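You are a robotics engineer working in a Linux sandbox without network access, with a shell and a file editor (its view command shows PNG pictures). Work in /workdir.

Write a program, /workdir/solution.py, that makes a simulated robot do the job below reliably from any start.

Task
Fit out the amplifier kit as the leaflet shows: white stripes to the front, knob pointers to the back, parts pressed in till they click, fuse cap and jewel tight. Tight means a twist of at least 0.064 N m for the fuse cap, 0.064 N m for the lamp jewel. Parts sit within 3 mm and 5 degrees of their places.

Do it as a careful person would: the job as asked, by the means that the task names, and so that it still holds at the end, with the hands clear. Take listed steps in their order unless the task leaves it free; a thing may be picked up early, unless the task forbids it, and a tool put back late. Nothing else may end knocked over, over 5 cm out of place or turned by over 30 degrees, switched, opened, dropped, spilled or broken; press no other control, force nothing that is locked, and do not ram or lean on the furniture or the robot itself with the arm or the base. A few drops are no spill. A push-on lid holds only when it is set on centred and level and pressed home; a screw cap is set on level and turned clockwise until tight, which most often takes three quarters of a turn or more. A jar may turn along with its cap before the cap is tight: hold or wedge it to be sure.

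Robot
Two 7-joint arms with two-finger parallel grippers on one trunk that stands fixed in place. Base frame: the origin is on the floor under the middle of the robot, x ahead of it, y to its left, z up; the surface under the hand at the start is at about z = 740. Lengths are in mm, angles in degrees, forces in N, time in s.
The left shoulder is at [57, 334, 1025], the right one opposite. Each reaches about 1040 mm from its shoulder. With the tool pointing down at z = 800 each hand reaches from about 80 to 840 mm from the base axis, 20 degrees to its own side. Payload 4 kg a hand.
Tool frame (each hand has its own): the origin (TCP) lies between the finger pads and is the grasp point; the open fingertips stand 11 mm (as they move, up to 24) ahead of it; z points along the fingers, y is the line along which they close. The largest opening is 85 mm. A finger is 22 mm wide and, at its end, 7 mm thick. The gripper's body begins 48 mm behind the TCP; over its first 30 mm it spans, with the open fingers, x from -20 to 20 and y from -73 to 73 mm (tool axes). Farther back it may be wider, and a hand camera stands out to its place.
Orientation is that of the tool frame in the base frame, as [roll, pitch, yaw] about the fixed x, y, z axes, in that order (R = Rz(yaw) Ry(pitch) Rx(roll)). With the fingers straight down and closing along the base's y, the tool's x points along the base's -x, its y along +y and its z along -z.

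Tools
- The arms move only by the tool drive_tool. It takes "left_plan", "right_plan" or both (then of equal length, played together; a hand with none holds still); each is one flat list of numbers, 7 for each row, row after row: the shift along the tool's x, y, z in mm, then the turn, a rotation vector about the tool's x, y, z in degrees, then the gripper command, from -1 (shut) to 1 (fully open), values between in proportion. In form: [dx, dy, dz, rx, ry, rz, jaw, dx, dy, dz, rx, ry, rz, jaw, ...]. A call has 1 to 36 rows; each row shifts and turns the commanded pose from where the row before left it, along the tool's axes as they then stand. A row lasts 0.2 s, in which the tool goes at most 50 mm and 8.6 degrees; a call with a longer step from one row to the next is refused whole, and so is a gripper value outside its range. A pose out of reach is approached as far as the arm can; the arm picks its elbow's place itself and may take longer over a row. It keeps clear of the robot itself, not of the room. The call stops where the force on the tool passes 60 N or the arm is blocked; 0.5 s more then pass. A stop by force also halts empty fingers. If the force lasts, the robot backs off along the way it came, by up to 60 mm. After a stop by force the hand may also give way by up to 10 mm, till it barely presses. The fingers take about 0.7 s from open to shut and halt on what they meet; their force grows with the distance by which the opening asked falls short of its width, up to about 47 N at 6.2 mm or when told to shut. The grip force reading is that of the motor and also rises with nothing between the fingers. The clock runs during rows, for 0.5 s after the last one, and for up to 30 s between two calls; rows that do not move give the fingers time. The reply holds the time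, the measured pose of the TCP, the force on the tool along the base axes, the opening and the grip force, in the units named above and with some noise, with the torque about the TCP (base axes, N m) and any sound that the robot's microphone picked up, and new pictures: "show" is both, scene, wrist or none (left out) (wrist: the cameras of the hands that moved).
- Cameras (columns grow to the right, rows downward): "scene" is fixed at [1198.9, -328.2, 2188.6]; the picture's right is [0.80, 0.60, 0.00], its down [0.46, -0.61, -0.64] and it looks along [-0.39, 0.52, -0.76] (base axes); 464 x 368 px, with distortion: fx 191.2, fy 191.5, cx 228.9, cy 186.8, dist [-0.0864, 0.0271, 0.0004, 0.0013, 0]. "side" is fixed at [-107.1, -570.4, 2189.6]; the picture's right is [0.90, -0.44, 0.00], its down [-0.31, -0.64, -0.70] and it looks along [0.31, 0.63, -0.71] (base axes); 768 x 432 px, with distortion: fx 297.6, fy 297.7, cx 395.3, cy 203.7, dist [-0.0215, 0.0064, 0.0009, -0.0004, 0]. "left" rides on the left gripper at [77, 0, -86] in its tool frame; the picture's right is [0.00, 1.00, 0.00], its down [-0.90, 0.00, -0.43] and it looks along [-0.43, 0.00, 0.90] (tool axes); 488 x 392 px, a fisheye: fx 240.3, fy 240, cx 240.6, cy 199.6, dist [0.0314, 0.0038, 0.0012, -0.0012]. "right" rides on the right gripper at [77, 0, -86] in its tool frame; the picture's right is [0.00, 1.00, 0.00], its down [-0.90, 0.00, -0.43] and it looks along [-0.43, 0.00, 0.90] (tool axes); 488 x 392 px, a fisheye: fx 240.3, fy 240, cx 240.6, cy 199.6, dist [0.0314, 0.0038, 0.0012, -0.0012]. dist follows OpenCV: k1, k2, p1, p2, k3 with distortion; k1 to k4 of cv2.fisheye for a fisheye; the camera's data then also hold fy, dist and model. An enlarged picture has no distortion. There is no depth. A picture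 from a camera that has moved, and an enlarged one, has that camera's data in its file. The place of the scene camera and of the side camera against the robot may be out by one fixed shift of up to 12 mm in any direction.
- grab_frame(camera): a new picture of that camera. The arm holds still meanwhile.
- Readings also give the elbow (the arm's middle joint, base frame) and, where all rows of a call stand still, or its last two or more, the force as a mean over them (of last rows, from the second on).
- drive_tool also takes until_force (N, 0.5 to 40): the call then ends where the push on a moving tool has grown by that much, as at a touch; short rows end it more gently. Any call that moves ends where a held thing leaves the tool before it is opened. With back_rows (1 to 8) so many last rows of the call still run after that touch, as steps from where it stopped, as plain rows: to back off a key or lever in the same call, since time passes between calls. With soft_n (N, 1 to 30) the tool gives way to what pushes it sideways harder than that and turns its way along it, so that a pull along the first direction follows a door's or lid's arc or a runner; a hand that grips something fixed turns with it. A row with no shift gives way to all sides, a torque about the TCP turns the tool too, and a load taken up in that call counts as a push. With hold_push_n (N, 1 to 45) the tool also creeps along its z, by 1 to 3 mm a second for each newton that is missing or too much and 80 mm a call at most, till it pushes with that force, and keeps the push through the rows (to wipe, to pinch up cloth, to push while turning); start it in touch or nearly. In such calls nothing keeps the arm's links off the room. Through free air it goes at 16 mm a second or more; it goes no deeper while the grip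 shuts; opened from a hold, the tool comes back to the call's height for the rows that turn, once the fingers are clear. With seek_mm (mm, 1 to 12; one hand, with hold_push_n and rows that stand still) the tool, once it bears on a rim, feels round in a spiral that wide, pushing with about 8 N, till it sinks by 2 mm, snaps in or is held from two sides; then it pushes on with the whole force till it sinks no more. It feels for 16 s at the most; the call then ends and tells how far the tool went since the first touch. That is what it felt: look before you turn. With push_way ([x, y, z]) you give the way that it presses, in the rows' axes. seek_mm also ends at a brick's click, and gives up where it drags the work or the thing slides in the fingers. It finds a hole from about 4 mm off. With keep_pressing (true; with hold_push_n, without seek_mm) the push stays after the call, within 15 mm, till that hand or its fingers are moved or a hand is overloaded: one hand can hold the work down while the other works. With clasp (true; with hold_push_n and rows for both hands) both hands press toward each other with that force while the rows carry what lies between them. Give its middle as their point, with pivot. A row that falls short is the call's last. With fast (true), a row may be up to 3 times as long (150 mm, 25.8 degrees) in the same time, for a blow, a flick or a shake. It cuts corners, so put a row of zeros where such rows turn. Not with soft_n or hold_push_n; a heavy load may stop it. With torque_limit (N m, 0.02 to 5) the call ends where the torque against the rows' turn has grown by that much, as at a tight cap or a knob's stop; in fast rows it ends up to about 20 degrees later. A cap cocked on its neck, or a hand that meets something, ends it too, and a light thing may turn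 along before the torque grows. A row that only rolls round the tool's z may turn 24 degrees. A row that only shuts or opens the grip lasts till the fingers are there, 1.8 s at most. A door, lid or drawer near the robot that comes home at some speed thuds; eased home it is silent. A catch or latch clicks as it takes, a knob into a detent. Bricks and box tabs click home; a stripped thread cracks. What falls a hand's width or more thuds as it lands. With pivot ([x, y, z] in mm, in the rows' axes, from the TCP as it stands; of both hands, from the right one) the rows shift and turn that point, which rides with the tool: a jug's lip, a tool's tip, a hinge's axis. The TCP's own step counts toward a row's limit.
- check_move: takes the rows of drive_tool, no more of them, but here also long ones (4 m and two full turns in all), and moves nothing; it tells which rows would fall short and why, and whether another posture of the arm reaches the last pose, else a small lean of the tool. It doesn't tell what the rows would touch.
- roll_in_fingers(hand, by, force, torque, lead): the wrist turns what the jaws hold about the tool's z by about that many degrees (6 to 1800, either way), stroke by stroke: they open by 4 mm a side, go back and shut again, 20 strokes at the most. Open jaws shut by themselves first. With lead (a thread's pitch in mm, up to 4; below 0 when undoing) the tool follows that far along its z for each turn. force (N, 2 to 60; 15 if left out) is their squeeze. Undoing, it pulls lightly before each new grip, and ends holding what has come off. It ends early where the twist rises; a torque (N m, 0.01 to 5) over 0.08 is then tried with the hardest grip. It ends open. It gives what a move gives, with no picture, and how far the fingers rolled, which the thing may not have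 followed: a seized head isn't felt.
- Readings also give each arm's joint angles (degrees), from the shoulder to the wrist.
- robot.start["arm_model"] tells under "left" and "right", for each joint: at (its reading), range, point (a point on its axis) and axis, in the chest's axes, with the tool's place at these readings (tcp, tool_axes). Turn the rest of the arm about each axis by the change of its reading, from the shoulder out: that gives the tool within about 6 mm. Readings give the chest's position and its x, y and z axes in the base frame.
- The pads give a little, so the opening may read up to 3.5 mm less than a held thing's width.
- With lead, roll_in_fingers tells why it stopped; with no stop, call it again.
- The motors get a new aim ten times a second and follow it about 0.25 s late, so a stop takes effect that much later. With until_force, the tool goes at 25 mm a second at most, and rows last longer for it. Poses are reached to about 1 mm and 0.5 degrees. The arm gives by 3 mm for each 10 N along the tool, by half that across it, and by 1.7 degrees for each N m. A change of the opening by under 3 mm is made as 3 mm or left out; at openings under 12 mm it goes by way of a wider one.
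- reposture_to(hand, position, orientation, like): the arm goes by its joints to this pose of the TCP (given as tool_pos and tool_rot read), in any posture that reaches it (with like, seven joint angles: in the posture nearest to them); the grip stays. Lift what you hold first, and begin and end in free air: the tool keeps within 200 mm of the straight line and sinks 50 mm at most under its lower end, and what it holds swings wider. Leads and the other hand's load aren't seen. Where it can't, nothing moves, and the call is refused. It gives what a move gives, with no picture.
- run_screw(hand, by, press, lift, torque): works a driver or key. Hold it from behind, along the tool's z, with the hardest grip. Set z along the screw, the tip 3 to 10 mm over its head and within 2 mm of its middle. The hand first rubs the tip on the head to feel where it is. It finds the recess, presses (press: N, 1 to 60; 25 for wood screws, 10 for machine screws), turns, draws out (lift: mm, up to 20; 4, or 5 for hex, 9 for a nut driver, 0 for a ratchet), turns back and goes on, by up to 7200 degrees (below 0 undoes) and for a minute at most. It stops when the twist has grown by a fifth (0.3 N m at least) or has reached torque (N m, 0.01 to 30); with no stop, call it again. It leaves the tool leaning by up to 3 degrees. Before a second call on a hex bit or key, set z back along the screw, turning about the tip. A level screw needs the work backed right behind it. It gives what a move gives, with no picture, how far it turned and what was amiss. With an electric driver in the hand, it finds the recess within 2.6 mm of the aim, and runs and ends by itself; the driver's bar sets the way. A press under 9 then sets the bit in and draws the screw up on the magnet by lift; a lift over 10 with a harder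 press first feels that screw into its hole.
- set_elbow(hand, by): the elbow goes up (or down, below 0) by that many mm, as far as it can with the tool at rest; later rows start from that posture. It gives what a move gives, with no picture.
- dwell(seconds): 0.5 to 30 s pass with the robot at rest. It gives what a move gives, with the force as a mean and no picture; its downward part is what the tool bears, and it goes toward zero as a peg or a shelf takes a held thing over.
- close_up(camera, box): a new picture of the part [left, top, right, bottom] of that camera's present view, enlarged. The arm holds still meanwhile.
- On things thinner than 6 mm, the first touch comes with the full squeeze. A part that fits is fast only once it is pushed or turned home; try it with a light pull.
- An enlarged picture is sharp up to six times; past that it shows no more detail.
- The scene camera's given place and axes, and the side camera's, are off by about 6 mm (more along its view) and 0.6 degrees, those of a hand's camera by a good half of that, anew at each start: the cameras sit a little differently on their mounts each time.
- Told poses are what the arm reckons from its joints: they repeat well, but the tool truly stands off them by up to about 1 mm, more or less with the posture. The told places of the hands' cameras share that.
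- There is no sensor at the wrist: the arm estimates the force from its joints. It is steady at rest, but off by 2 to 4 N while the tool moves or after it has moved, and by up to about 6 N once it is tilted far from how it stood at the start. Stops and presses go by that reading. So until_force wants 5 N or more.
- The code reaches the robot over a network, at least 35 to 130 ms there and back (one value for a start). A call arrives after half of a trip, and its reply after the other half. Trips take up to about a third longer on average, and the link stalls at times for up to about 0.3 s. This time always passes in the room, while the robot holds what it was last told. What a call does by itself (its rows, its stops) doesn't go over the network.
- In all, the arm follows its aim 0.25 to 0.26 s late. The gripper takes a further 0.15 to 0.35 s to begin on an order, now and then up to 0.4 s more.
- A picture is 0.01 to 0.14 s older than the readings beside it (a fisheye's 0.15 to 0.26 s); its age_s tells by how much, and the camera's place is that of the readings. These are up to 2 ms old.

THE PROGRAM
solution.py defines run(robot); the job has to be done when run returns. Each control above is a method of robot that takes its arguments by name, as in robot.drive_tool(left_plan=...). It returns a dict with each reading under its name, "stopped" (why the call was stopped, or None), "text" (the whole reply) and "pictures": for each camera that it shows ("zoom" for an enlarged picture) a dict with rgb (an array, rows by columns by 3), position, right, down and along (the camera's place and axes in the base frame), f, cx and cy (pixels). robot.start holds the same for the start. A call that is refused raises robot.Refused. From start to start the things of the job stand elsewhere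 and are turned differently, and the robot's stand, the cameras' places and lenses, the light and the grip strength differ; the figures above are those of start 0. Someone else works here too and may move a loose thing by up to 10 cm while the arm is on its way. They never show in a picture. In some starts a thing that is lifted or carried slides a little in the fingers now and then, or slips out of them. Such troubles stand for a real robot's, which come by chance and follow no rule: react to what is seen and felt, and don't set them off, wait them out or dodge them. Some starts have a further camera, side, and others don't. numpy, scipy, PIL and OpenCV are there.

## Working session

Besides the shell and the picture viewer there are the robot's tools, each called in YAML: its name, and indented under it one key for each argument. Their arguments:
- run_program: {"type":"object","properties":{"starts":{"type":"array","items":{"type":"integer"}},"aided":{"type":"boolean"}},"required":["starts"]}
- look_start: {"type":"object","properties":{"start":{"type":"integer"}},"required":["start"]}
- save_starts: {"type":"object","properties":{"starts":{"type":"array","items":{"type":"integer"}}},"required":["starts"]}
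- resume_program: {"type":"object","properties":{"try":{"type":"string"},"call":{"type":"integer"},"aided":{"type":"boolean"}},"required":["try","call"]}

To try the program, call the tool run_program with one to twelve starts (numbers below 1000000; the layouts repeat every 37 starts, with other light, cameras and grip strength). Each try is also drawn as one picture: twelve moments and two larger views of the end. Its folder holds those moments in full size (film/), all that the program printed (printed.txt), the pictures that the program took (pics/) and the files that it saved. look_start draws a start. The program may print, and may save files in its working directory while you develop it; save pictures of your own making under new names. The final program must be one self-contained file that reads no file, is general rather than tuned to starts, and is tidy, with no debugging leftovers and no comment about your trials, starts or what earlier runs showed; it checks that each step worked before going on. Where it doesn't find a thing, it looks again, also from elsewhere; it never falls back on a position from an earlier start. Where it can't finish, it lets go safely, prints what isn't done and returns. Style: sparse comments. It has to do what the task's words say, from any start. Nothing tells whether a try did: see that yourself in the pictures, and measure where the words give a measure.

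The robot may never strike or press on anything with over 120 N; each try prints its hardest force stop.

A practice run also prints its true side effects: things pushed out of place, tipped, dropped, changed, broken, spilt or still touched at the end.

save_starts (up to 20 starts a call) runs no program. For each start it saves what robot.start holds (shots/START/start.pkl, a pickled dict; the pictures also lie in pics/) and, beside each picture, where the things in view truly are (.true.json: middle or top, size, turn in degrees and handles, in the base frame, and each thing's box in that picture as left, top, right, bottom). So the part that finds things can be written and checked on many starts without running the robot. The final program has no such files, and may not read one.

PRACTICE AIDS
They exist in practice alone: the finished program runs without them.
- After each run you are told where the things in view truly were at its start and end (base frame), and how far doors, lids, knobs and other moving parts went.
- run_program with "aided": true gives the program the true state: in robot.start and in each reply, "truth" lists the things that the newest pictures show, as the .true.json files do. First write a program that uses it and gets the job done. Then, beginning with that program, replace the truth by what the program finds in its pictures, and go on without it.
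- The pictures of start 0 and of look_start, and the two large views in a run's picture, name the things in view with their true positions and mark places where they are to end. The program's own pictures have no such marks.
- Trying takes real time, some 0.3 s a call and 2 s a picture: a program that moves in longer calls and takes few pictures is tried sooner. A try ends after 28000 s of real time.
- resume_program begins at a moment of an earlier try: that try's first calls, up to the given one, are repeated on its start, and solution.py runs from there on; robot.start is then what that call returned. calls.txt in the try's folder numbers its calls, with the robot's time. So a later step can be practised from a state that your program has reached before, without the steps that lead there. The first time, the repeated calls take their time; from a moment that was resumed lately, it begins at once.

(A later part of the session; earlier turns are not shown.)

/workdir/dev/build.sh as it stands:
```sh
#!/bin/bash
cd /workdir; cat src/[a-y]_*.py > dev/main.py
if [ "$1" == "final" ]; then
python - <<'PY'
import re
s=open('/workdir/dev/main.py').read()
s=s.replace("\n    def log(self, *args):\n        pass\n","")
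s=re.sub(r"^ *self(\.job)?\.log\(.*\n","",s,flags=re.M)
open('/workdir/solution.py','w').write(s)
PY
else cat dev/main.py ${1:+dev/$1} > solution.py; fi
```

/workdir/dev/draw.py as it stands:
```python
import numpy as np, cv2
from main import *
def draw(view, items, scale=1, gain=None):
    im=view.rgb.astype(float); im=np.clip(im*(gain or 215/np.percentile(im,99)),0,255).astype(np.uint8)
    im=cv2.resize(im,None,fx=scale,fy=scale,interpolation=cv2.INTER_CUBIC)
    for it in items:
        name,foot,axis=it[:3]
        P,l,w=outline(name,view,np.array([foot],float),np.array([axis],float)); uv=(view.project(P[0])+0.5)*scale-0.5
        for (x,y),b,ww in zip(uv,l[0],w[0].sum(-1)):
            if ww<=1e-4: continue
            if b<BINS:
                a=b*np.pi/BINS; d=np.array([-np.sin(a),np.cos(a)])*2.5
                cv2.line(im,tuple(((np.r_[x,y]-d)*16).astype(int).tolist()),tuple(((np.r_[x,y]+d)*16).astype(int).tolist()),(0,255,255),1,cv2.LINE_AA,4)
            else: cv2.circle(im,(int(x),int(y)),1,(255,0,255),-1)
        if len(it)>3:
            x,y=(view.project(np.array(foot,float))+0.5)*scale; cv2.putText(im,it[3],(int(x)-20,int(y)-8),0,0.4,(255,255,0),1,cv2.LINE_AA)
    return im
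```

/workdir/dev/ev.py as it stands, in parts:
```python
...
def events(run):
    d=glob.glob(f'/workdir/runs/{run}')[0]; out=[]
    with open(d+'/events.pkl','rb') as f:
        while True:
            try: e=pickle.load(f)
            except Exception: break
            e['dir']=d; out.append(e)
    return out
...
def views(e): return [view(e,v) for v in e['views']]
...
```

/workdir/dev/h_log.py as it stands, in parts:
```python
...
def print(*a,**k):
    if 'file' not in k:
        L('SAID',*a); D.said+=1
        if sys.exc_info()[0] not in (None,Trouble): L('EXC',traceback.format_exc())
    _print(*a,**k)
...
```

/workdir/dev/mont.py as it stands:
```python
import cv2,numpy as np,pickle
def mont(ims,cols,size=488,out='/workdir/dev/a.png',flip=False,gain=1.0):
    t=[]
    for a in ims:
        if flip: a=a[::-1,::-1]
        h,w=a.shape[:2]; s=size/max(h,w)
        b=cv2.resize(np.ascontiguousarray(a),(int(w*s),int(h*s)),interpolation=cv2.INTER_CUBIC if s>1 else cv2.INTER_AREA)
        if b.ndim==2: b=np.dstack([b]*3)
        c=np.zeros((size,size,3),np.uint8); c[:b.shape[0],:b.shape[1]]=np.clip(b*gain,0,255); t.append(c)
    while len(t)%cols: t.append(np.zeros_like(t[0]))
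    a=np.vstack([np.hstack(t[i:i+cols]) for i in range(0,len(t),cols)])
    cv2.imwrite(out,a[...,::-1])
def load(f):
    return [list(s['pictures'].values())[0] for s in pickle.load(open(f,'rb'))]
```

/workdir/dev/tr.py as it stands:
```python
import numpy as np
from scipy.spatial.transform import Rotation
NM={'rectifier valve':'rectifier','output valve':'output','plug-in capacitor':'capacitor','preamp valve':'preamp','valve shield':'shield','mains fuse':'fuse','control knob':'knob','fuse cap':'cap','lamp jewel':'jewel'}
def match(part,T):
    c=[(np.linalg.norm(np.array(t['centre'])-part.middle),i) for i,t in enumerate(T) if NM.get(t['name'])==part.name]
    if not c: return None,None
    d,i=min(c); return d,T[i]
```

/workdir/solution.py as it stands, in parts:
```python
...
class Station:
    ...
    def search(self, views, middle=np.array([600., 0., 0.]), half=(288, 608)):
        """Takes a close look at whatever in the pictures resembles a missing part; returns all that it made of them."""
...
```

```bash
cd /workdir; cat dev/ev.py; ls runs/047_start121 | head; ls runs/047_start121/pics | tail -3; for s in 121 129 145; do grep -E "^ *(124[0-9]|125[0-9]|75[0-9]|76[0-9]|62[0-9]|63[0-9]) " runs/047_start$s/log.txt | cut -c1-150 | head -0; done
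```

```text
import sys, json, pickle, glob, time
sys.path.insert(0,'/workdir/dev')
from mont import *
from main import *
from draw import draw
from tr import *
from PIL import Image
np.set_printoptions(precision=2,suppress=True,linewidth=200)
def events(run):
    d=glob.glob(f'/workdir/runs/{run}')[0]; out=[]
    with open(d+'/events.pkl','rb') as f:
        while True:
            try: e=pickle.load(f)
            except Exception: break
            e['dir']=d; out.append(e)
    return out
@lru_cache(None)
def picmap(d):
    calls=[int(l.split()[0]) for l in open(d+'/calls.txt') if 'close_up' in l]
    pics=sorted(int(f.split('/')[-1].split('_')[0]) for f in glob.glob(d+'/pics/*_zoom.json'))
    return dict(zip(calls,pics))
def view(e,v=-1):
    if isinstance(v,int): v=e['views'][v]
    b=f"{e['dir']}/pics/{picmap(e['dir'])[v['call']]:03d}_zoom"
    j=json.load(open(b+'.json')); pic={k:(np.array(x) if isinstance(x,list) else x) for k,x in j.items()}
    pic['rgb']=np.array(Image.open(b+'.png').convert('RGB'))
    c=Camera(); c.fix=v['fix'][:6]; c.offset=np.r_[v['fix'],0,0,0][6:9]; c.cast=v['cast']
    w=View(pic,c); w.p,w.R,w.w,w.hand,w.call=v['p'],v['R'],v['w'],v['hand'],v['call']
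    return w
def views(e): return [view(e,v) for v in e['views']]
def part(t): return Part(*t)
def bench(e):
    b=Bench(); b.chassis,b.block,b.tray,b.stand=[f and Frame(*f) for f in e['frames']]; b.back=e['back']; b.parts=[Part(*p) for p in e['parts']]
    return b
calls.txt
events.pkl
film
film.png
log.txt
pics
printed.txt
solution.py
990_zoom.png
993_zoom.json
993_zoom.png
```

```bash
cd /workdir; cat dev/mont.py; cat > dev/t60.py <<'E'
from ev import *
ims=[]
for s,c in ((121,1263),(129,772),(145,642)):
    for e in events(f'047_start{s}'):
        if e['kind']=='search' and e['call']==c:
            ims+=[v.rgb for v in views(e)]
print([i.shape for i in ims])
mont(ims,3) if False else None
import cv2
ims=[cv2.resize(i,(520,520)) for i in ims]
Image.fromarray(np.vstack([np.hstack(ims[0::2]),np.hstack(ims[1::2])])).save('/workdir/dev/a.png')
E
cd dev; python t60.py
```

```text
import cv2,numpy as np,pickle
def mont(ims,cols,size=488,out='/workdir/dev/a.png',flip=False,gain=1.0):
    t=[]
    for a in ims:
        if flip: a=a[::-1,::-1]
        h,w=a.shape[:2]; s=size/max(h,w)
        b=cv2.resize(np.ascontiguousarray(a),(int(w*s),int(h*s)),interpolation=cv2.INTER_CUBIC if s>1 else cv2.INTER_AREA)
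        if b.ndim==2: b=np.dstack([b]*3)
        c=np.zeros((size,size,3),np.uint8); c[:b.shape[0],:b.shape[1]]=np.clip(b*gain,0,255); t.append(c)
    while len(t)%cols: t.append(np.zeros_like(t[0]))
    a=np.vstack([np.hstack(t[i:i+cols]) for i in range(0,len(t),cols)])
    cv2.imwrite(out,a[...,::-1])
def load(f):
    return [list(s['pictures'].values())[0] for s in pickle.load(open(f,'rb'))]
[(488, 488, 3), (488, 488, 3), (488, 488, 3), (488, 488, 3), (488, 488, 3), (488, 488, 3)]
```

View /workdir/dev/a.png

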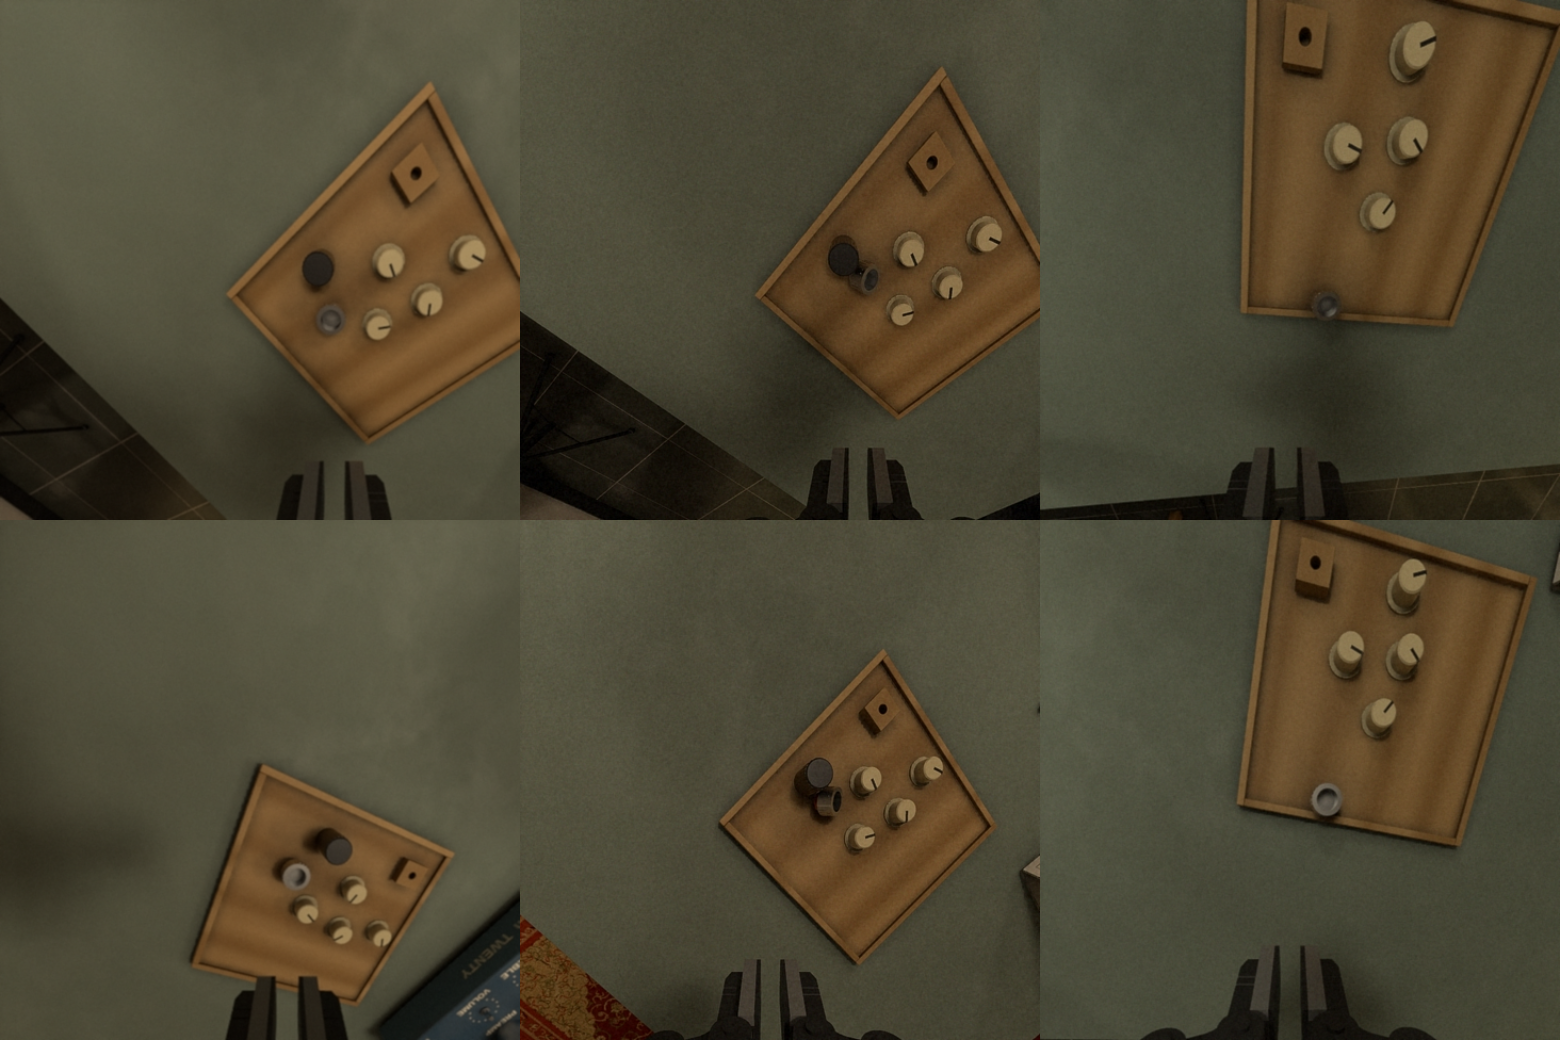

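```bash
cd /workdir; for s in 121 127 129 136 137; do echo == $s; grep -E "LEG fuse|DRAG fuse|SAID fuse|examine fuse 0.[0-9]+->(0.[89]|1)" runs/047_start$s/log.txt | cut -c1-150 | head -14; done
```

```text
== 121
 356  628.1 LEG fuse [ 630. -232.  762.] R [36.   10.63 35.51] spin 300.0 cost 25 ('fuse', -162, -70) 731
 365  642.4 SAID fuse: FORCED lift at [ 631. -231.  817.]
 387  677.7  examine fuse 0.92->1.33 [ 639.8 -277.8  749.2] [ 0.18 -0.98  0.  ] err [0.8 0.2 0.1] tilt 90/90
 387  677.7 LEG fuse [ 640. -278.  749.] R [-84.     0.94  32.  ] spin 180.0 cost 115 ('fuse', -162, -70) 786
 396  705.2 SAID fuse: the right hand was stopped: stopped in row 27 (right hand): the held thing left the tool; the commanded pose is now the measure
 586 1032.2 SAID fuse: no grip reaches it
 715 1258.2 SAID fuse: no grip reaches it
 894 1611.4 LEG fuse [862. 199. 749.] L [72.    0.94 32.  ] spin 315.0 cost 70 ('fuse', -162, -70) 1643
 900 1631.9 SAID fuse: the fingers closed to 0.0 mm
1074 1956.5 SAID fuse: no grip reaches it
1086 1986.4 SAID fuse: no grip reaches it
1185 2176.5  examine fuse 0.90->0.80 [864.  216.1 743.2] [ 0.02 -1.    0.  ] no truth
== 127
 355  644.1 LEG fuse [ 543. -290.  762.] R [36.   10.63 35.51] spin 320.0 cost 25 ('fuse', -162, -70) 802
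 364  661.6 SAID fuse: FORCED lift at [ 543. -290.  838.]
 384  688.8  examine fuse 0.88->1.63 [ 499.6 -290.8  750. ] [ 0.87 -0.19  0.45] err [-0.4  0.2  0. ] tilt 64/63
 384  688.8 LEG fuse [ 500. -291.  750.] R [60.    0.94 32.  ] spin 5.0 cost 15 ('fuse', -162, -70) 844
 391  699.3 SAID fuse: the fingers closed to 0.0 mm
 408  718.9  examine fuse 0.00->1.54 [ 494.  -290.8  748.2] [-0.94  0.17 -0.31] err [ 0.   0.2 -0.8] tilt 69/108
 439  798.2 SAID fuse: FORCED lift at [ 543. -378.  836.]
 480  876.5 SAID fuse: no grip reaches it
 487  892.5  examine fuse 0.00->1.27 [ 495.3 -291.8  746.2] [-0.96  0.22 -0.17] err [ 1.3 -0.8 -2.9] tilt 69/100
 487  892.5 SAID fuse: no grip reaches it
 508  936.2  examine fuse 0.00->1.02 [ 495.4 -292.8  743.2] [ 0.96 -0.29  0.  ] err [ 1.4 -1.8 -5.9] tilt 69/90
 508  936.2 SAID fuse: no grip reaches it
 520  958.5  examine fuse 0.00->1.07 [ 493.6 -291.9  743.2] [-0.96  0.26  0.  ] err [-0.4 -0.9 -5.9] tilt 69/90
 520  958.5 LEG fuse [ 494. -292.  743.] R [-84.     0.94  32.  ] spin 180.0 cost 107 ('fuse', -162, -70) 1135
== 129
 519 1001.3 LEG fuse [ 589. -189.  762.] L [32.   12.33 36.44] spin 200.0 cost 25 ('fuse', -162, -70) 1110
 530 1022.2 SAID fuse: FORCED transit at [667.  -5. 929.]
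 667 1268.2 SAID fuse: no grip reaches it
 679 1291.1  examine fuse 0.00->1.67 [679.  -26.7 743.2] [-0.48  0.88  0.  ] err [-0.  -0.7  0.1] tilt 90/90
 679 1291.1 SAID fuse: no grip reaches it
 692 1314.8  examine fuse 0.00->1.55 [678.6 -26.3 743.2] [-0.48  0.88  0.  ] err [-0.4 -0.3  0.1] tilt 90/90
 692 1314.8 SAID fuse: no grip reaches it
 704 1337.2  examine fuse 0.00->1.37 [678.7 -26.4 743.2] [-0.48  0.88  0.  ] err [-0.3 -0.4  0.1] tilt 90/90
 704 1337.2 SAID fuse: no grip reaches it
 718 1362.9  examine fuse 0.00->1.49 [678.8 -26.5 743.2] [-0.47  0.88  0.  ] err [-0.2 -0.5  0.1] tilt 90/90
 718 1362.9 SAID fuse: no grip reaches it
 731 1387.0  examine fuse 0.00->1.56 [678.5 -26.2 743.2] [-0.48  0.88  0.  ] err [-0.5 -0.2  0.1] tilt 90/90
 731 1387.0 SAID fuse: no grip reaches it
 744 1411.0  examine fuse 0.00->1.65 [678.8 -26.2 743.2] [-0.47  0.88  0.  ] err [-0.2 -0.2  0.1] tilt 90/90
== 136
 405  774.5 LEG fuse [ 607. -347.  762.] R [36.   10.63 35.51] spin 295.0 cost 25 ('fuse', -162, -70) 917
 414  792.0 SAID fuse: FORCED lift at [ 607. -346.  849.]
 462  905.5 DRAG fuse [ 589. -370.  749.] R [-90.    -0.94  32.  ] spin 175.0 cost 115 stop [ 611. -377.  749.] [ 0.36 -0.93  0.  ] 1054
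 507 1002.2 SAID fuse: FORCED lift at [ 604. -436.  852.]
 585 1163.5 SAID fuse: FORCED lift at [ 694. -389.  856.]
 666 1349.1 SAID fuse: no grip reaches it
 672 1365.7  examine fuse 0.00->1.31 [ 591.  -370.2  749.2] [ 0.47 -0.88  0.  ] err [-0.   0.8  0.1] tilt 90/90
 672 1365.7 DRAG fuse [ 591. -370.  749.] R [90.   -0.94 32.  ] spin 0.0 cost 102 stop [ 614. -375.  749.] [ 0.47 -0.88  0.  ] 1534
 693 1404.8  examine fuse 0.00->0.86 [ 593.1 -366.8  749.1] [ 0.41 -0.85 -0.33] err [-0.9  3.2  0.1] tilt 90/109
 693 1404.8 SAID fuse: no grip reaches it
 705 1427.5  examine fuse 0.00->1.54 [ 594.6 -369.2  749.2] [ 0.47 -0.88  0.  ] err [0.6 0.8 0.1] tilt 90/90
 705 1427.5 LEG fuse [ 595. -369.  749.] R [-84.     0.94  32.  ] spin 180.0 cost 113 ('fuse', -162, -70) 1601
 711 1449.3 SAID fuse: the fingers closed to 0.0 mm
 728 1473.8  examine fuse 0.00->1.31 [ 597.4 -368.2  749.2] [ 0.58 -0.82  0.  ] err [0.4 0.8 0.1] tilt 90/90
== 137
 471  911.7 LEG fuse [ 644. -296.  762.] R [36.   10.63 35.51] spin 295.0 cost 25 ('fuse', -162, -70) 1034
 480  929.4 SAID fuse: FORCED lift at [ 644. -296.  832.]
 500  961.7  examine fuse 0.99->1.37 [ 643.3 -296.   757.8] [ 0.16 -0.95 -0.27] err [ 0.3  1.  -3.2] tilt 90/106
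 513  997.4 SAID fuse: FORCED transit at [ 612. -351.  968.]
 544 1045.8 SAID fuse: it is not where it was
 634 1231.0 SAID fuse: FORCED lift at [ 643. -384.  847.]
 697 1351.2 SAID fuse: no grip reaches it
 705 1380.9  examine fuse 0.00->1.29 [ 643.3 -296.3  758.2] [ 0.17 -0.95 -0.26] err [ 0.3  0.7 -2.9] tilt 90/105
 705 1380.9 SAID fuse: no grip reaches it
 719 1426.8  examine fuse 0.00->1.22 [ 643.6 -296.7  758.4] [ 0.01  0.91 -0.41] err [ 0.6  0.3 -2.5] tilt 90/114
 719 1426.8 SAID fuse: no grip reaches it
 731 1452.8  examine fuse 0.00->1.37 [ 643.3 -295.6  759.7] [ 0.18 -0.95 -0.25] err [ 0.3  1.4 -1.3] tilt 90/104
```

```bash
cd /workdir; dev/build.sh final; python - <<'E'
import ast,re,collections
s=open('solution.py').read()
t=ast.parse(s)
print('lines',s.count('\n'),'long',[(i+1,len(l)) for i,l in enumerate(s.split('\n')) if len(l)>120])
print([l for l in s.split('\n') if re.search(r'\blog\(|truth|open\(|pickle|TODO',l) and 'np.log' not in l])
names=collections.Counter(re.findall(r'[A-Za-z_][A-Za-z_0-9]*',s))
defs=set()
for n in ast.walk(t):
    if isinstance(n,(ast.FunctionDef,ast.ClassDef)): defs.add(n.name)
    if isinstance(n,ast.Name) and isinstance(n.ctx,ast.Store): defs.add(n.id)
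    if isinstance(n,ast.Attribute) and isinstance(n.ctx,ast.Store): defs.add(n.attr)
    if isinstance(n,ast.alias): defs.add(n.asname or n.name)
    if isinstance(n,ast.arg): defs.add(n.arg)
print('used once',sorted(d for d in defs if names[d]==1))
for f in ast.walk(t):
    if isinstance(f,ast.FunctionDef):
        st={n.id for n in ast.walk(f) if isinstance(n,ast.Name) and isinstance(n.ctx,ast.Store)}|{a.arg for a in f.args.args}
        ld={n.id for n in ast.walk(f) if isinstance(n,ast.Name) and isinstance(n.ctx,ast.Load)}
        if st-ld-{'_','self'}: print(f.name,st-ld-{'_','self'})
E
grep -n "#" solution.py | wc -l; tail -25 solution.py
```

```text
lines 1940 long []
['    if part.lying and carries.costs.min() > 3 * REGRIP and not in_the_open(bench, part):', 'def in_the_open(bench, part):', '        for part in sorted(loose, key=lambda part: not in_the_open(bench, part)):']
used once []
43
                    hand.grip(hand.width + PLAY)
                hand.rise(self.bench.obstacles())

    def recover(self):
        points = [hand.p for hand in self.hands if hand.held or hand.p[2] < 940]
        self.let_go()
        for point in points:
            self.check_near(point)


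def run(robot):
    job = Job(robot)
    try:
        job.survey()
        job.work()
    except Exception as trouble:
        print(trouble)
    finally:
        job.let_go()
        for hand in job.hands:
            with suppress(Trouble, robot.Refused):
                job.park(hand)
    for name, x, y in PLACES:
        if not job.is_done((name, x, y)):
            print(f'Not done: the {name} at {x}, {y} mm on the chassis')
```

```bash
cd /workdir; python - <<'E'
import numpy as np
r=np.random.default_rng(2026)
l=r.permutation(37); s=l+37*r.integers(10,2000,37)
print(list(map(int,s))); print(list(map(int,l)))
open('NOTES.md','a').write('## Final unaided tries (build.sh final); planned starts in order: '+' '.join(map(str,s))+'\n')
E
md5sum solution.py; cp solution.py dev/final_v1.py
```

```text
[73324, 27262, 12515, 14738, 35523, 44162, 24399, 32431, 49208, 22446, 71378, 15795, 69237, 64775, 70824, 59063, 39328, 45065, 15578, 25752, 34467, 70107, 58885, 41864, 44200, 32240, 31230, 66652, 680, 23888, 30422, 51647, 30701, 23465, 6131, 19641, 8144]
[27, 30, 9, 12, 3, 21, 16, 19, 35, 24, 5, 33, 10, 25, 6, 11, 34, 36, 1, 0, 20, 29, 18, 17, 22, 13, 2, 15, 14, 23, 8, 32, 28, 7, 26, 31, 4]
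42c627ad6b94087c68b8ca9d1ae29c99  solution.py
```

run_program:
  starts: [73324,27262,12515,14738,35523,44162,24399,32431]
  aided: false

```text
start 73324: the program ran to its end; ended at 1747 s after 1015 calls; force stops 0; side effects: none; picture: runs/048_start73324/film.png
truly, at the start (base frame, mm): amplifier chassis middle [584.0, 28.0, 799.0], turned -178.0 degrees; output valve middle [726.0, 381.0, 795.0], turned -70.0 degrees; output valve middle [757.0, 181.0, 758.0], turned -102.0 degrees; rectifier valve middle [726.0, 315.0, 797.0], turned -40.0 degrees; plug-in capacitor middle [522.0, 406.0, 757.0], turned 169.0 degrees; plug-in capacitor middle [660.0, 249.0, 782.0], turned -60.0 degrees; preamp valve middle [660.0, 315.0, 781.0], turned -140.0 degrees; preamp valve middle [594.0, 381.0, 781.0], turned -80.0 degrees; preamp valve middle [661.0, 464.0, 754.0], turned 50.0 degrees; preamp valve middle [594.0, 249.0, 781.0], turned -115.0 degrees; valve shield middle [726.0, -246.0, 786.0], turned -85.0 degrees; valve shield middle [732.0, -312.0, 786.0], turned -85.0 degrees; valve shield middle [738.0, -378.0, 786.0], turned -85.0 degrees; valve shield middle [673.0, -384.0, 786.0], turned -85.0 degrees; control knob middle [662.0, -248.0, 755.0], turned -60.0 degrees; control knob middle [676.0, -289.0, 755.0], turned -125.0 degrees
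truly, at the end (base frame, mm): amplifier chassis middle [584.0, 28.0, 799.0], turned -178.0 degrees; output valve middle [587.0, -36.0, 847.0], turned -178.0 degrees; output valve middle [515.0, -39.0, 847.0], turned -177.0 degrees; rectifier valve middle [658.0, -33.0, 850.0], turned -178.0 degrees; plug-in capacitor middle [424.0, 30.0, 835.0], turned -178.0 degrees; plug-in capacitor middle [743.0, 43.0, 835.0], turned -177.0 degrees; preamp valve middle [614.0, 34.0, 834.0], turned -177.0 degrees; preamp valve middle [494.0, 28.0, 834.0], turned -177.0 degrees; preamp valve middle [554.0, 31.0, 834.0], turned -178.0 degrees; valve shield middle [674.0, 36.0, 836.0], turned 7.0 degrees; valve shield middle [614.0, 34.0, 836.0], turned 7.0 degrees; valve shield middle [494.0, 28.0, 836.0], turned 8.0 degrees; valve shield middle [554.0, 31.0, 836.0], turned -4.0 degrees; control knob middle [491.0, 90.0, 807.0], turned -178.0 degrees; control knob middle [611.0, 95.0, 807.0], turned -178.0 degrees; control knob middle [551.0, 93.0, 807.0], turned -179.0 degrees

start 27262: the program ran to its end; ended at 1433 s after 842 calls; force stops 0; side effects: none; picture: runs/048_start27262/film.png
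truly, at the start (base frame, mm): amplifier chassis middle [514.0, -9.0, 799.0], turned -93.0 degrees; output valve middle [662.0, 389.0, 795.0], turned -68.0 degrees; output valve middle [666.0, 257.0, 795.0], turned -123.0 degrees; rectifier valve middle [664.0, 323.0, 797.0], turned -38.0 degrees; plug-in capacitor middle [596.0, 386.0, 782.0], turned -103.0 degrees; plug-in capacitor middle [600.0, 255.0, 782.0], turned -58.0 degrees; preamp valve middle [598.0, 320.0, 781.0], turned -138.0 degrees; preamp valve middle [530.0, 384.0, 781.0], turned -78.0 degrees; preamp valve middle [532.0, 318.0, 781.0], turned -48.0 degrees; preamp valve middle [534.0, 252.0, 781.0], turned -113.0 degrees; valve shield middle [704.0, -279.0, 786.0], turned -94.0 degrees; valve shield middle [698.0, -345.0, 786.0], turned -94.0 degrees; valve shield middle [693.0, -411.0, 786.0], turned -94.0 degrees; valve shield middle [627.0, -406.0, 786.0], turned -94.0 degrees; control knob middle [640.0, -270.0, 755.0], turned -69.0 degrees; control knob middle [647.0, -313.0, 755.0], turned -134.0 degrees
truly, at the end (base frame, mm): amplifier chassis middle [514.0, -9.0, 799.0], turned -93.0 degrees; output valve middle [578.0, -12.0, 847.0], turned -92.0 degrees; output valve middle [574.0, -84.0, 847.0], turned -92.0 degrees; rectifier valve middle [581.0, 60.0, 850.0], turned -92.0 degrees; plug-in capacitor middle [498.0, -168.0, 835.0], turned -92.0 degrees; plug-in capacitor middle [513.0, 151.0, 835.0], turned -93.0 degrees; preamp valve middle [514.0, 81.0, 834.0], turned -92.0 degrees; preamp valve middle [511.0, 21.0, 834.0], turned -93.0 degrees; preamp valve middle [508.0, -39.0, 834.0], turned -93.0 degrees; preamp valve middle [506.0, -99.0, 834.0], turned -93.0 degrees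; valve shield middle [514.0, 81.0, 836.0], turned 132.0 degrees; valve shield middle [511.0, 21.0, 836.0], turned 89.0 degrees; valve shield middle [506.0, -99.0, 836.0], turned 86.0 degrees; valve shield middle [508.0, -39.0, 836.0], turned 89.0 degrees; control knob middle [444.0, -96.0, 807.0], turned -93.0 degrees; control knob middle [449.0, 24.0, 807.0], turned -94.0 degrees
knob: it is not where it was

start 12515: the program ran to its end; ended at 1457 s after 810 calls; force stops 0; side effects: none; picture: runs/048_start12515/film.png
truly, at the start (base frame, mm): amplifier chassis middle [571.0, -104.0, 799.0], turned -20.0 degrees; output valve middle [723.0, 325.0, 795.0], turned -69.0 degrees; output valve middle [726.0, 193.0, 795.0], turned -124.0 degrees; rectifier valve middle [724.0, 259.0, 797.0], turned -39.0 degrees; plug-in capacitor middle [657.0, 323.0, 782.0], turned -104.0 degrees; plug-in capacitor middle [660.0, 191.0, 782.0], turned -59.0 degrees; preamp valve middle [658.0, 257.0, 781.0], turned -139.0 degrees; preamp valve middle [591.0, 321.0, 781.0], turned -79.0 degrees; preamp valve middle [593.0, 255.0, 781.0], turned -49.0 degrees; preamp valve middle [594.0, 189.0, 781.0], turned -114.0 degrees; valve shield middle [711.0, -321.0, 786.0], turned -88.0 degrees; valve shield middle [713.0, -387.0, 786.0], turned -88.0 degrees; valve shield middle [716.0, -453.0, 786.0], turned -88.0 degrees; valve shield middle [650.0, -455.0, 786.0], turned -88.0 degrees; control knob middle [647.0, -319.0, 755.0], turned -63.0 degrees; control knob middle [658.0, -361.0, 755.0], turned -128.0 degrees
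truly, at the end (base frame, mm): amplifier chassis middle [571.0, -104.0, 799.0], turned -20.0 degrees; output valve middle [593.0, -44.0, 847.0], turned -20.0 degrees; output valve middle [660.0, -69.0, 847.0], turned -20.0 degrees; rectifier valve middle [525.0, -19.0, 850.0], turned -20.0 degrees; plug-in capacitor middle [718.0, -168.0, 835.0], turned -21.0 degrees; plug-in capacitor middle [418.0, -56.0, 835.0], turned -20.0 degrees; preamp valve middle [653.0, -139.0, 834.0], turned -22.0 degrees; preamp valve middle [541.0, -97.0, 834.0], turned -20.0 degrees; preamp valve middle [485.0, -76.0, 834.0], turned -21.0 degrees; preamp valve middle [597.0, -118.0, 834.0], turned -21.0 degrees; valve shield middle [541.0, -97.0, 836.0], turned 157.0 degrees; valve shield middle [485.0, -76.0, 836.0], turned -135.0 degrees; valve shield middle [653.0, -139.0, 836.0], turned 155.0 degrees; valve shield middle [597.0, -118.0, 836.0], turned 157.0 degrees; control knob middle [632.0, -197.0, 807.0], turned -20.0 degrees; control knob middle [519.0, -155.0, 807.0], turned -21.0 degrees

start 14738: the program ran to its end; ended at 1391 s after 869 calls; force stops 0; side effects: none; picture: runs/048_start14738/film.png
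truly, at the start (base frame, mm): amplifier chassis middle [617.0, 36.0, 799.0], turned 94.0 degrees; mains fuse middle [569.0, -248.0, 762.0], turned -89.0 degrees; output valve middle [631.0, 533.0, 758.0], turned 112.0 degrees; output valve middle [676.0, 299.0, 795.0], turned -125.0 degrees; rectifier valve middle [676.0, 365.0, 797.0], turned -40.0 degrees; plug-in capacitor middle [610.0, 431.0, 782.0], turned -105.0 degrees; plug-in capacitor middle [610.0, 299.0, 782.0], turned -60.0 degrees; preamp valve middle [610.0, 365.0, 781.0], turned -140.0 degrees; preamp valve middle [544.0, 431.0, 781.0], turned -80.0 degrees; preamp valve middle [544.0, 365.0, 781.0], turned -50.0 degrees; preamp valve middle [544.0, 299.0, 781.0], turned -115.0 degrees; valve shield middle [701.0, -244.0, 786.0], turned -89.0 degrees; valve shield middle [703.0, -310.0, 786.0], turned -89.0 degrees; valve shield middle [704.0, -376.0, 786.0], turned -89.0 degrees; valve shield middle [638.0, -378.0, 786.0], turned -89.0 degrees; control knob middle [637.0, -242.0, 755.0], turned -64.0 degrees
truly, at the end (base frame, mm): amplifier chassis middle [617.0, 36.0, 799.0], turned 94.0 degrees; mains fuse middle [699.0, -120.0, 812.0], turned -84.0 degrees; output valve middle [548.0, 103.0, 847.0], turned 94.0 degrees; output valve middle [553.0, 31.0, 847.0], turned 95.0 degrees; rectifier valve middle [558.0, -41.0, 850.0], turned 94.0 degrees; plug-in capacitor middle [613.0, 196.0, 835.0], turned 93.0 degrees; plug-in capacitor middle [636.0, -123.0, 835.0], turned 94.0 degrees; preamp valve middle [627.0, -54.0, 834.0], turned 95.0 degrees; preamp valve middle [619.0, 66.0, 834.0], turned 93.0 degrees; preamp valve middle [623.0, 6.0, 834.0], turned 94.0 degrees; preamp valve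 middle [614.0, 126.0, 834.0], turned 92.0 degrees; valve shield middle [627.0, -54.0, 836.0], turned -42.0 degrees; valve shield middle [619.0, 66.0, 836.0], turned -85.0 degrees; valve shield middle [614.0, 126.0, 836.0], turned -84.0 degrees; valve shield middle [623.0, 6.0, 836.0], turned -84.0 degrees; control knob middle [676.0, 130.0, 807.0], turned 92.0 degrees
capacitor: the left hand was stopped: stopped in row 8 (left hand): the held thing left the tool; the commanded pose is now the measured one

start 35523: the program ran to its end; ended at 1577 s after 840 calls; force stops 0; side effects: none; picture: runs/048_start35523/film.png
truly, at the start (base frame, mm): amplifier chassis middle [558.0, -122.0, 799.0], turned -79.0 degrees; output valve middle [676.0, 281.0, 795.0], turned -70.0 degrees; output valve middle [676.0, 149.0, 795.0], turned -125.0 degrees; rectifier valve middle [676.0, 215.0, 797.0], turned -40.0 degrees; plug-in capacitor middle [610.0, 281.0, 782.0], turned -105.0 degrees; plug-in capacitor middle [610.0, 149.0, 782.0], turned -60.0 degrees; preamp valve middle [610.0, 215.0, 781.0], turned -140.0 degrees; preamp valve middle [544.0, 281.0, 781.0], turned -80.0 degrees; preamp valve middle [544.0, 215.0, 781.0], turned -50.0 degrees; preamp valve middle [491.0, 322.0, 754.0], turned 149.0 degrees; valve shield middle [676.0, -389.0, 786.0], turned -90.0 degrees; valve shield middle [676.0, -455.0, 786.0], turned -90.0 degrees; valve shield middle [682.0, -508.0, 786.0], turned 96.0 degrees; valve shield middle [610.0, -521.0, 786.0], turned -90.0 degrees; control knob middle [612.0, -385.0, 755.0], turned -65.0 degrees; control knob middle [622.0, -427.0, 755.0], turned -130.0 degrees
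truly, at the end (base frame, mm): amplifier chassis middle [558.0, -122.0, 799.0], turned -79.0 degrees; output valve middle [621.0, -109.0, 847.0], turned -78.0 degrees; output valve middle [635.0, -180.0, 847.0], turned -81.0 degrees; rectifier valve middle [607.0, -39.0, 850.0], turned -79.0 degrees; plug-in capacitor middle [582.0, -280.0, 835.0], turned -79.0 degrees; plug-in capacitor middle [519.0, 33.0, 835.0], turned -78.0 degrees; preamp valve middle [560.0, -152.0, 834.0], turned -79.0 degrees; preamp valve middle [549.0, -93.0, 834.0], turned -79.0 degrees; preamp valve middle [537.0, -34.0, 834.0], turned -78.0 degrees; preamp valve middle [572.0, -211.0, 834.0], turned -79.0 degrees; valve shield middle [549.0, -93.0, 836.0], turned 102.0 degrees; valve shield middle [560.0, -152.0, 836.0], turned 102.0 degrees; valve shield middle [572.0, -211.0, 836.0], turned -74.0 degrees; valve shield middle [537.0, -34.0, 836.0], turned 101.0 degrees; control knob middle [511.0, -223.0, 807.0], turned -78.0 degrees; control knob middle [488.0, -105.0, 807.0], turned -78.0 degrees

start 44162: the program ran to its end; ended at 1516 s after 832 calls; force stops 0; side effects: none; picture: runs/048_start44162/film.png
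truly, at the start (base frame, mm): amplifier chassis middle [508.0, -152.0, 799.0], turned 176.0 degrees; mains fuse middle [531.0, -346.0, 762.0], turned -86.0 degrees; output valve middle [676.0, 331.0, 795.0], turned -70.0 degrees; output valve middle [676.0, 199.0, 795.0], turned -125.0 degrees; rectifier valve middle [676.0, 265.0, 797.0], turned -40.0 degrees; plug-in capacitor middle [610.0, 331.0, 782.0], turned -105.0 degrees; plug-in capacitor middle [610.0, 199.0, 782.0], turned -60.0 degrees; preamp valve middle [610.0, 265.0, 781.0], turned -140.0 degrees; preamp valve middle [544.0, 331.0, 781.0], turned -80.0 degrees; preamp valve middle [544.0, 265.0, 781.0], turned -50.0 degrees; preamp valve middle [525.0, 144.0, 754.0], turned -91.0 degrees; valve shield middle [663.0, -336.0, 786.0], turned -86.0 degrees; valve shield middle [668.0, -402.0, 786.0], turned -86.0 degrees; valve shield middle [675.0, -476.0, 786.0], turned -38.0 degrees; valve shield middle [607.0, -472.0, 786.0], turned -86.0 degrees; control knob middle [599.0, -337.0, 755.0], turned -61.0 degrees
truly, at the end (base frame, mm): amplifier chassis middle [508.0, -152.0, 799.0], turned 176.0 degrees; mains fuse middle [675.0, -95.0, 812.0], turned -155.0 degrees; output valve middle [503.0, -216.0, 847.0], turned 176.0 degrees; output valve middle [431.0, -210.0, 847.0], turned 173.0 degrees; rectifier valve middle [575.0, -221.0, 850.0], turned 175.0 degrees; plug-in capacitor middle [349.0, -132.0, 835.0], turned 175.0 degrees; plug-in capacitor middle [668.0, -156.0, 835.0], turned 175.0 degrees; preamp valve middle [478.0, -146.0, 834.0], turned 176.0 degrees; preamp valve middle [538.0, -150.0, 834.0], turned 175.0 degrees; preamp valve middle [598.0, -155.0, 834.0], turned 176.0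 degrees; preamp valve middle [419.0, -141.0, 834.0], turned 176.0 degrees; valve shield middle [538.0, -150.0, 836.0], turned 0.0 degrees; valve shield middle [598.0, -155.0, 836.0], turned 38.0 degrees; valve shield middle [419.0, -141.0, 836.0], turned 49.0 degrees; valve shield middle [478.0, -146.0, 836.0], turned -7.0 degrees; control knob middle [423.0, -79.0, 807.0], turned 176.0 degrees

start 24399: the program ran to its end; ended at 1636 s after 918 calls; force stops 0; side effects: none; picture: runs/048_start24399/film.png
truly, at the start (base frame, mm): amplifier chassis middle [546.0, -9.0, 799.0], turned -90.0 degrees; mains fuse middle [543.0, -290.0, 762.0], turned -90.0 degrees; output valve middle [661.0, 380.0, 795.0], turned -70.0 degrees; output valve middle [660.0, 248.0, 795.0], turned -125.0 degrees; rectifier valve middle [661.0, 314.0, 797.0], turned -40.0 degrees; plug-in capacitor middle [595.0, 380.0, 782.0], turned -105.0 degrees; plug-in capacitor middle [594.0, 248.0, 782.0], turned -60.0 degrees; preamp valve middle [595.0, 314.0, 781.0], turned -140.0 degrees; preamp valve middle [529.0, 381.0, 781.0], turned -80.0 degrees; preamp valve middle [529.0, 315.0, 781.0], turned -50.0 degrees; preamp valve middle [528.0, 249.0, 781.0], turned -115.0 degrees; valve shield middle [675.0, -291.0, 786.0], turned -90.0 degrees; valve shield middle [675.0, -357.0, 786.0], turned -90.0 degrees; valve shield middle [674.0, -423.0, 786.0], turned -90.0 degrees; valve shield middle [608.0, -423.0, 786.0], turned -90.0 degrees; control knob middle [611.0, -287.0, 755.0], turned -65.0 degrees
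truly, at the end (base frame, mm): amplifier chassis middle [546.0, -9.0, 799.0], turned -90.0 degrees; mains fuse middle [476.0, 153.0, 812.0], turned 115.0 degrees; output valve middle [610.0, -9.0, 847.0], turned -89.0 degrees; output valve middle [611.0, -81.0, 847.0], turned -90.0 degrees; rectifier valve middle [610.0, 63.0, 850.0], turned -90.0 degrees; plug-in capacitor middle [539.0, -169.0, 835.0], turned -90.0 degrees; plug-in capacitor middle [538.0, 151.0, 835.0], turned -91.0 degrees; preamp valve middle [542.0, 81.0, 834.0], turned -89.0 degrees; preamp valve middle [542.0, 21.0, 834.0], turned -90.0 degrees; preamp valve middle [543.0, -39.0, 834.0], turned -89.0 degrees; preamp valve middle [543.0, -99.0, 834.0], turned -90.0 degrees; valve shield middle [542.0, 21.0, 836.0], turned 90.0 degrees; valve shield middle [542.0, 81.0, 836.0], turned 129.0 degrees; valve shield middle [543.0, -99.0, 836.0], turned 95.0 degrees; valve shield middle [543.0, -39.0, 836.0], turned 92.0 degrees; control knob middle [481.0, -99.0, 807.0], turned -90.0 degrees
knob: it is not where it was

start 32431: the program ran to its end; ended at 1605 s after 921 calls; force stops 0; side effects: none; picture: runs/048_start32431/film.png
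truly, at the start (base frame, mm): amplifier chassis middle [617.0, -47.0, 799.0], turned -24.0 degrees; output valve middle [777.0, 318.0, 795.0], turned -70.0 degrees; output valve middle [777.0, 186.0, 795.0], turned -125.0 degrees; rectifier valve middle [777.0, 252.0, 797.0], turned -40.0 degrees; plug-in capacitor middle [711.0, 319.0, 782.0], turned -105.0 degrees; plug-in capacitor middle [711.0, 187.0, 782.0], turned -60.0 degrees; preamp valve middle [711.0, 253.0, 781.0], turned -140.0 degrees; preamp valve middle [645.0, 319.0, 781.0], turned -80.0 degrees; preamp valve middle [589.0, 232.0, 754.0], turned 0.0 degrees; preamp valve middle [645.0, 187.0, 781.0], turned -115.0 degrees; valve shield middle [795.0, -337.0, 786.0], turned -97.0 degrees; valve shield middle [787.0, -402.0, 786.0], turned -97.0 degrees; valve shield middle [779.0, -468.0, 786.0], turned -97.0 degrees; valve shield middle [713.0, -459.0, 786.0], turned -97.0 degrees; control knob middle [732.0, -325.0, 755.0], turned -72.0 degrees; control knob middle [737.0, -368.0, 755.0], turned -137.0 degrees
truly, at the end (base frame, mm): amplifier chassis middle [617.0, -47.0, 799.0], turned -24.0 degrees; output valve middle [643.0, 12.0, 847.0], turned -24.0 degrees; output valve middle [709.0, -17.0, 847.0], turned -25.0 degrees; rectifier valve middle [577.0, 41.0, 850.0], turned -23.0 degrees; plug-in capacitor middle [760.0, -119.0, 835.0], turned -27.0 degrees; plug-in capacitor middle [468.0, 11.0, 835.0], turned -24.0 degrees; preamp valve middle [533.0, -14.0, 834.0], turned -24.0 degrees; preamp valve middle [588.0, -38.0, 834.0], turned -24.0 degrees; preamp valve middle [698.0, -87.0, 834.0], turned -24.0 degrees; preamp valve middle [643.0, -62.0, 834.0], turned -23.0 degrees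; valve shield middle [588.0, -38.0, 836.0], turned 28.0 degrees; valve shield middle [643.0, -62.0, 836.0], turned 39.0 degrees; valve shield middle [698.0, -87.0, 836.0], turned -66.0 degrees; valve shield middle [533.0, -14.0, 836.0], turned 149.0 degrees; control knob middle [673.0, -143.0, 807.0], turned -25.0 degrees; control knob middle [563.0, -95.0, 807.0], turned -24.0 degrees
knob: it is not where it was
```

```bash
cd /workdir; ls runs/048_start73324/film; tail -5 runs/048_start73324/calls.txt | cut -c1-200; python -c "
from PIL import Image; import glob
for f in sorted(glob.glob('runs/048_start73324/film/*'))[-3:]: print(f, Image.open(f).size)"
```

```text
00_0s.png
01_40s.png
02_109s.png
03_197s.png
04_280s.png
05_402s.png
06_629s.png
07_868s.png
08_1082s.png
09_1265s.png
10_1555s.png
11_1747s.png
1011 1739.1 s drive_tool
1012 1739.2 s close_up
1013 1739.3 s check_move
1014 1746.3 s drive_tool
1015 1747.4 s drive_tool
runs/048_start73324/film/09_1265s.png (640, 400)
runs/048_start73324/film/10_1555s.png (640, 400)
runs/048_start73324/film/11_1747s.png (640, 400)
```

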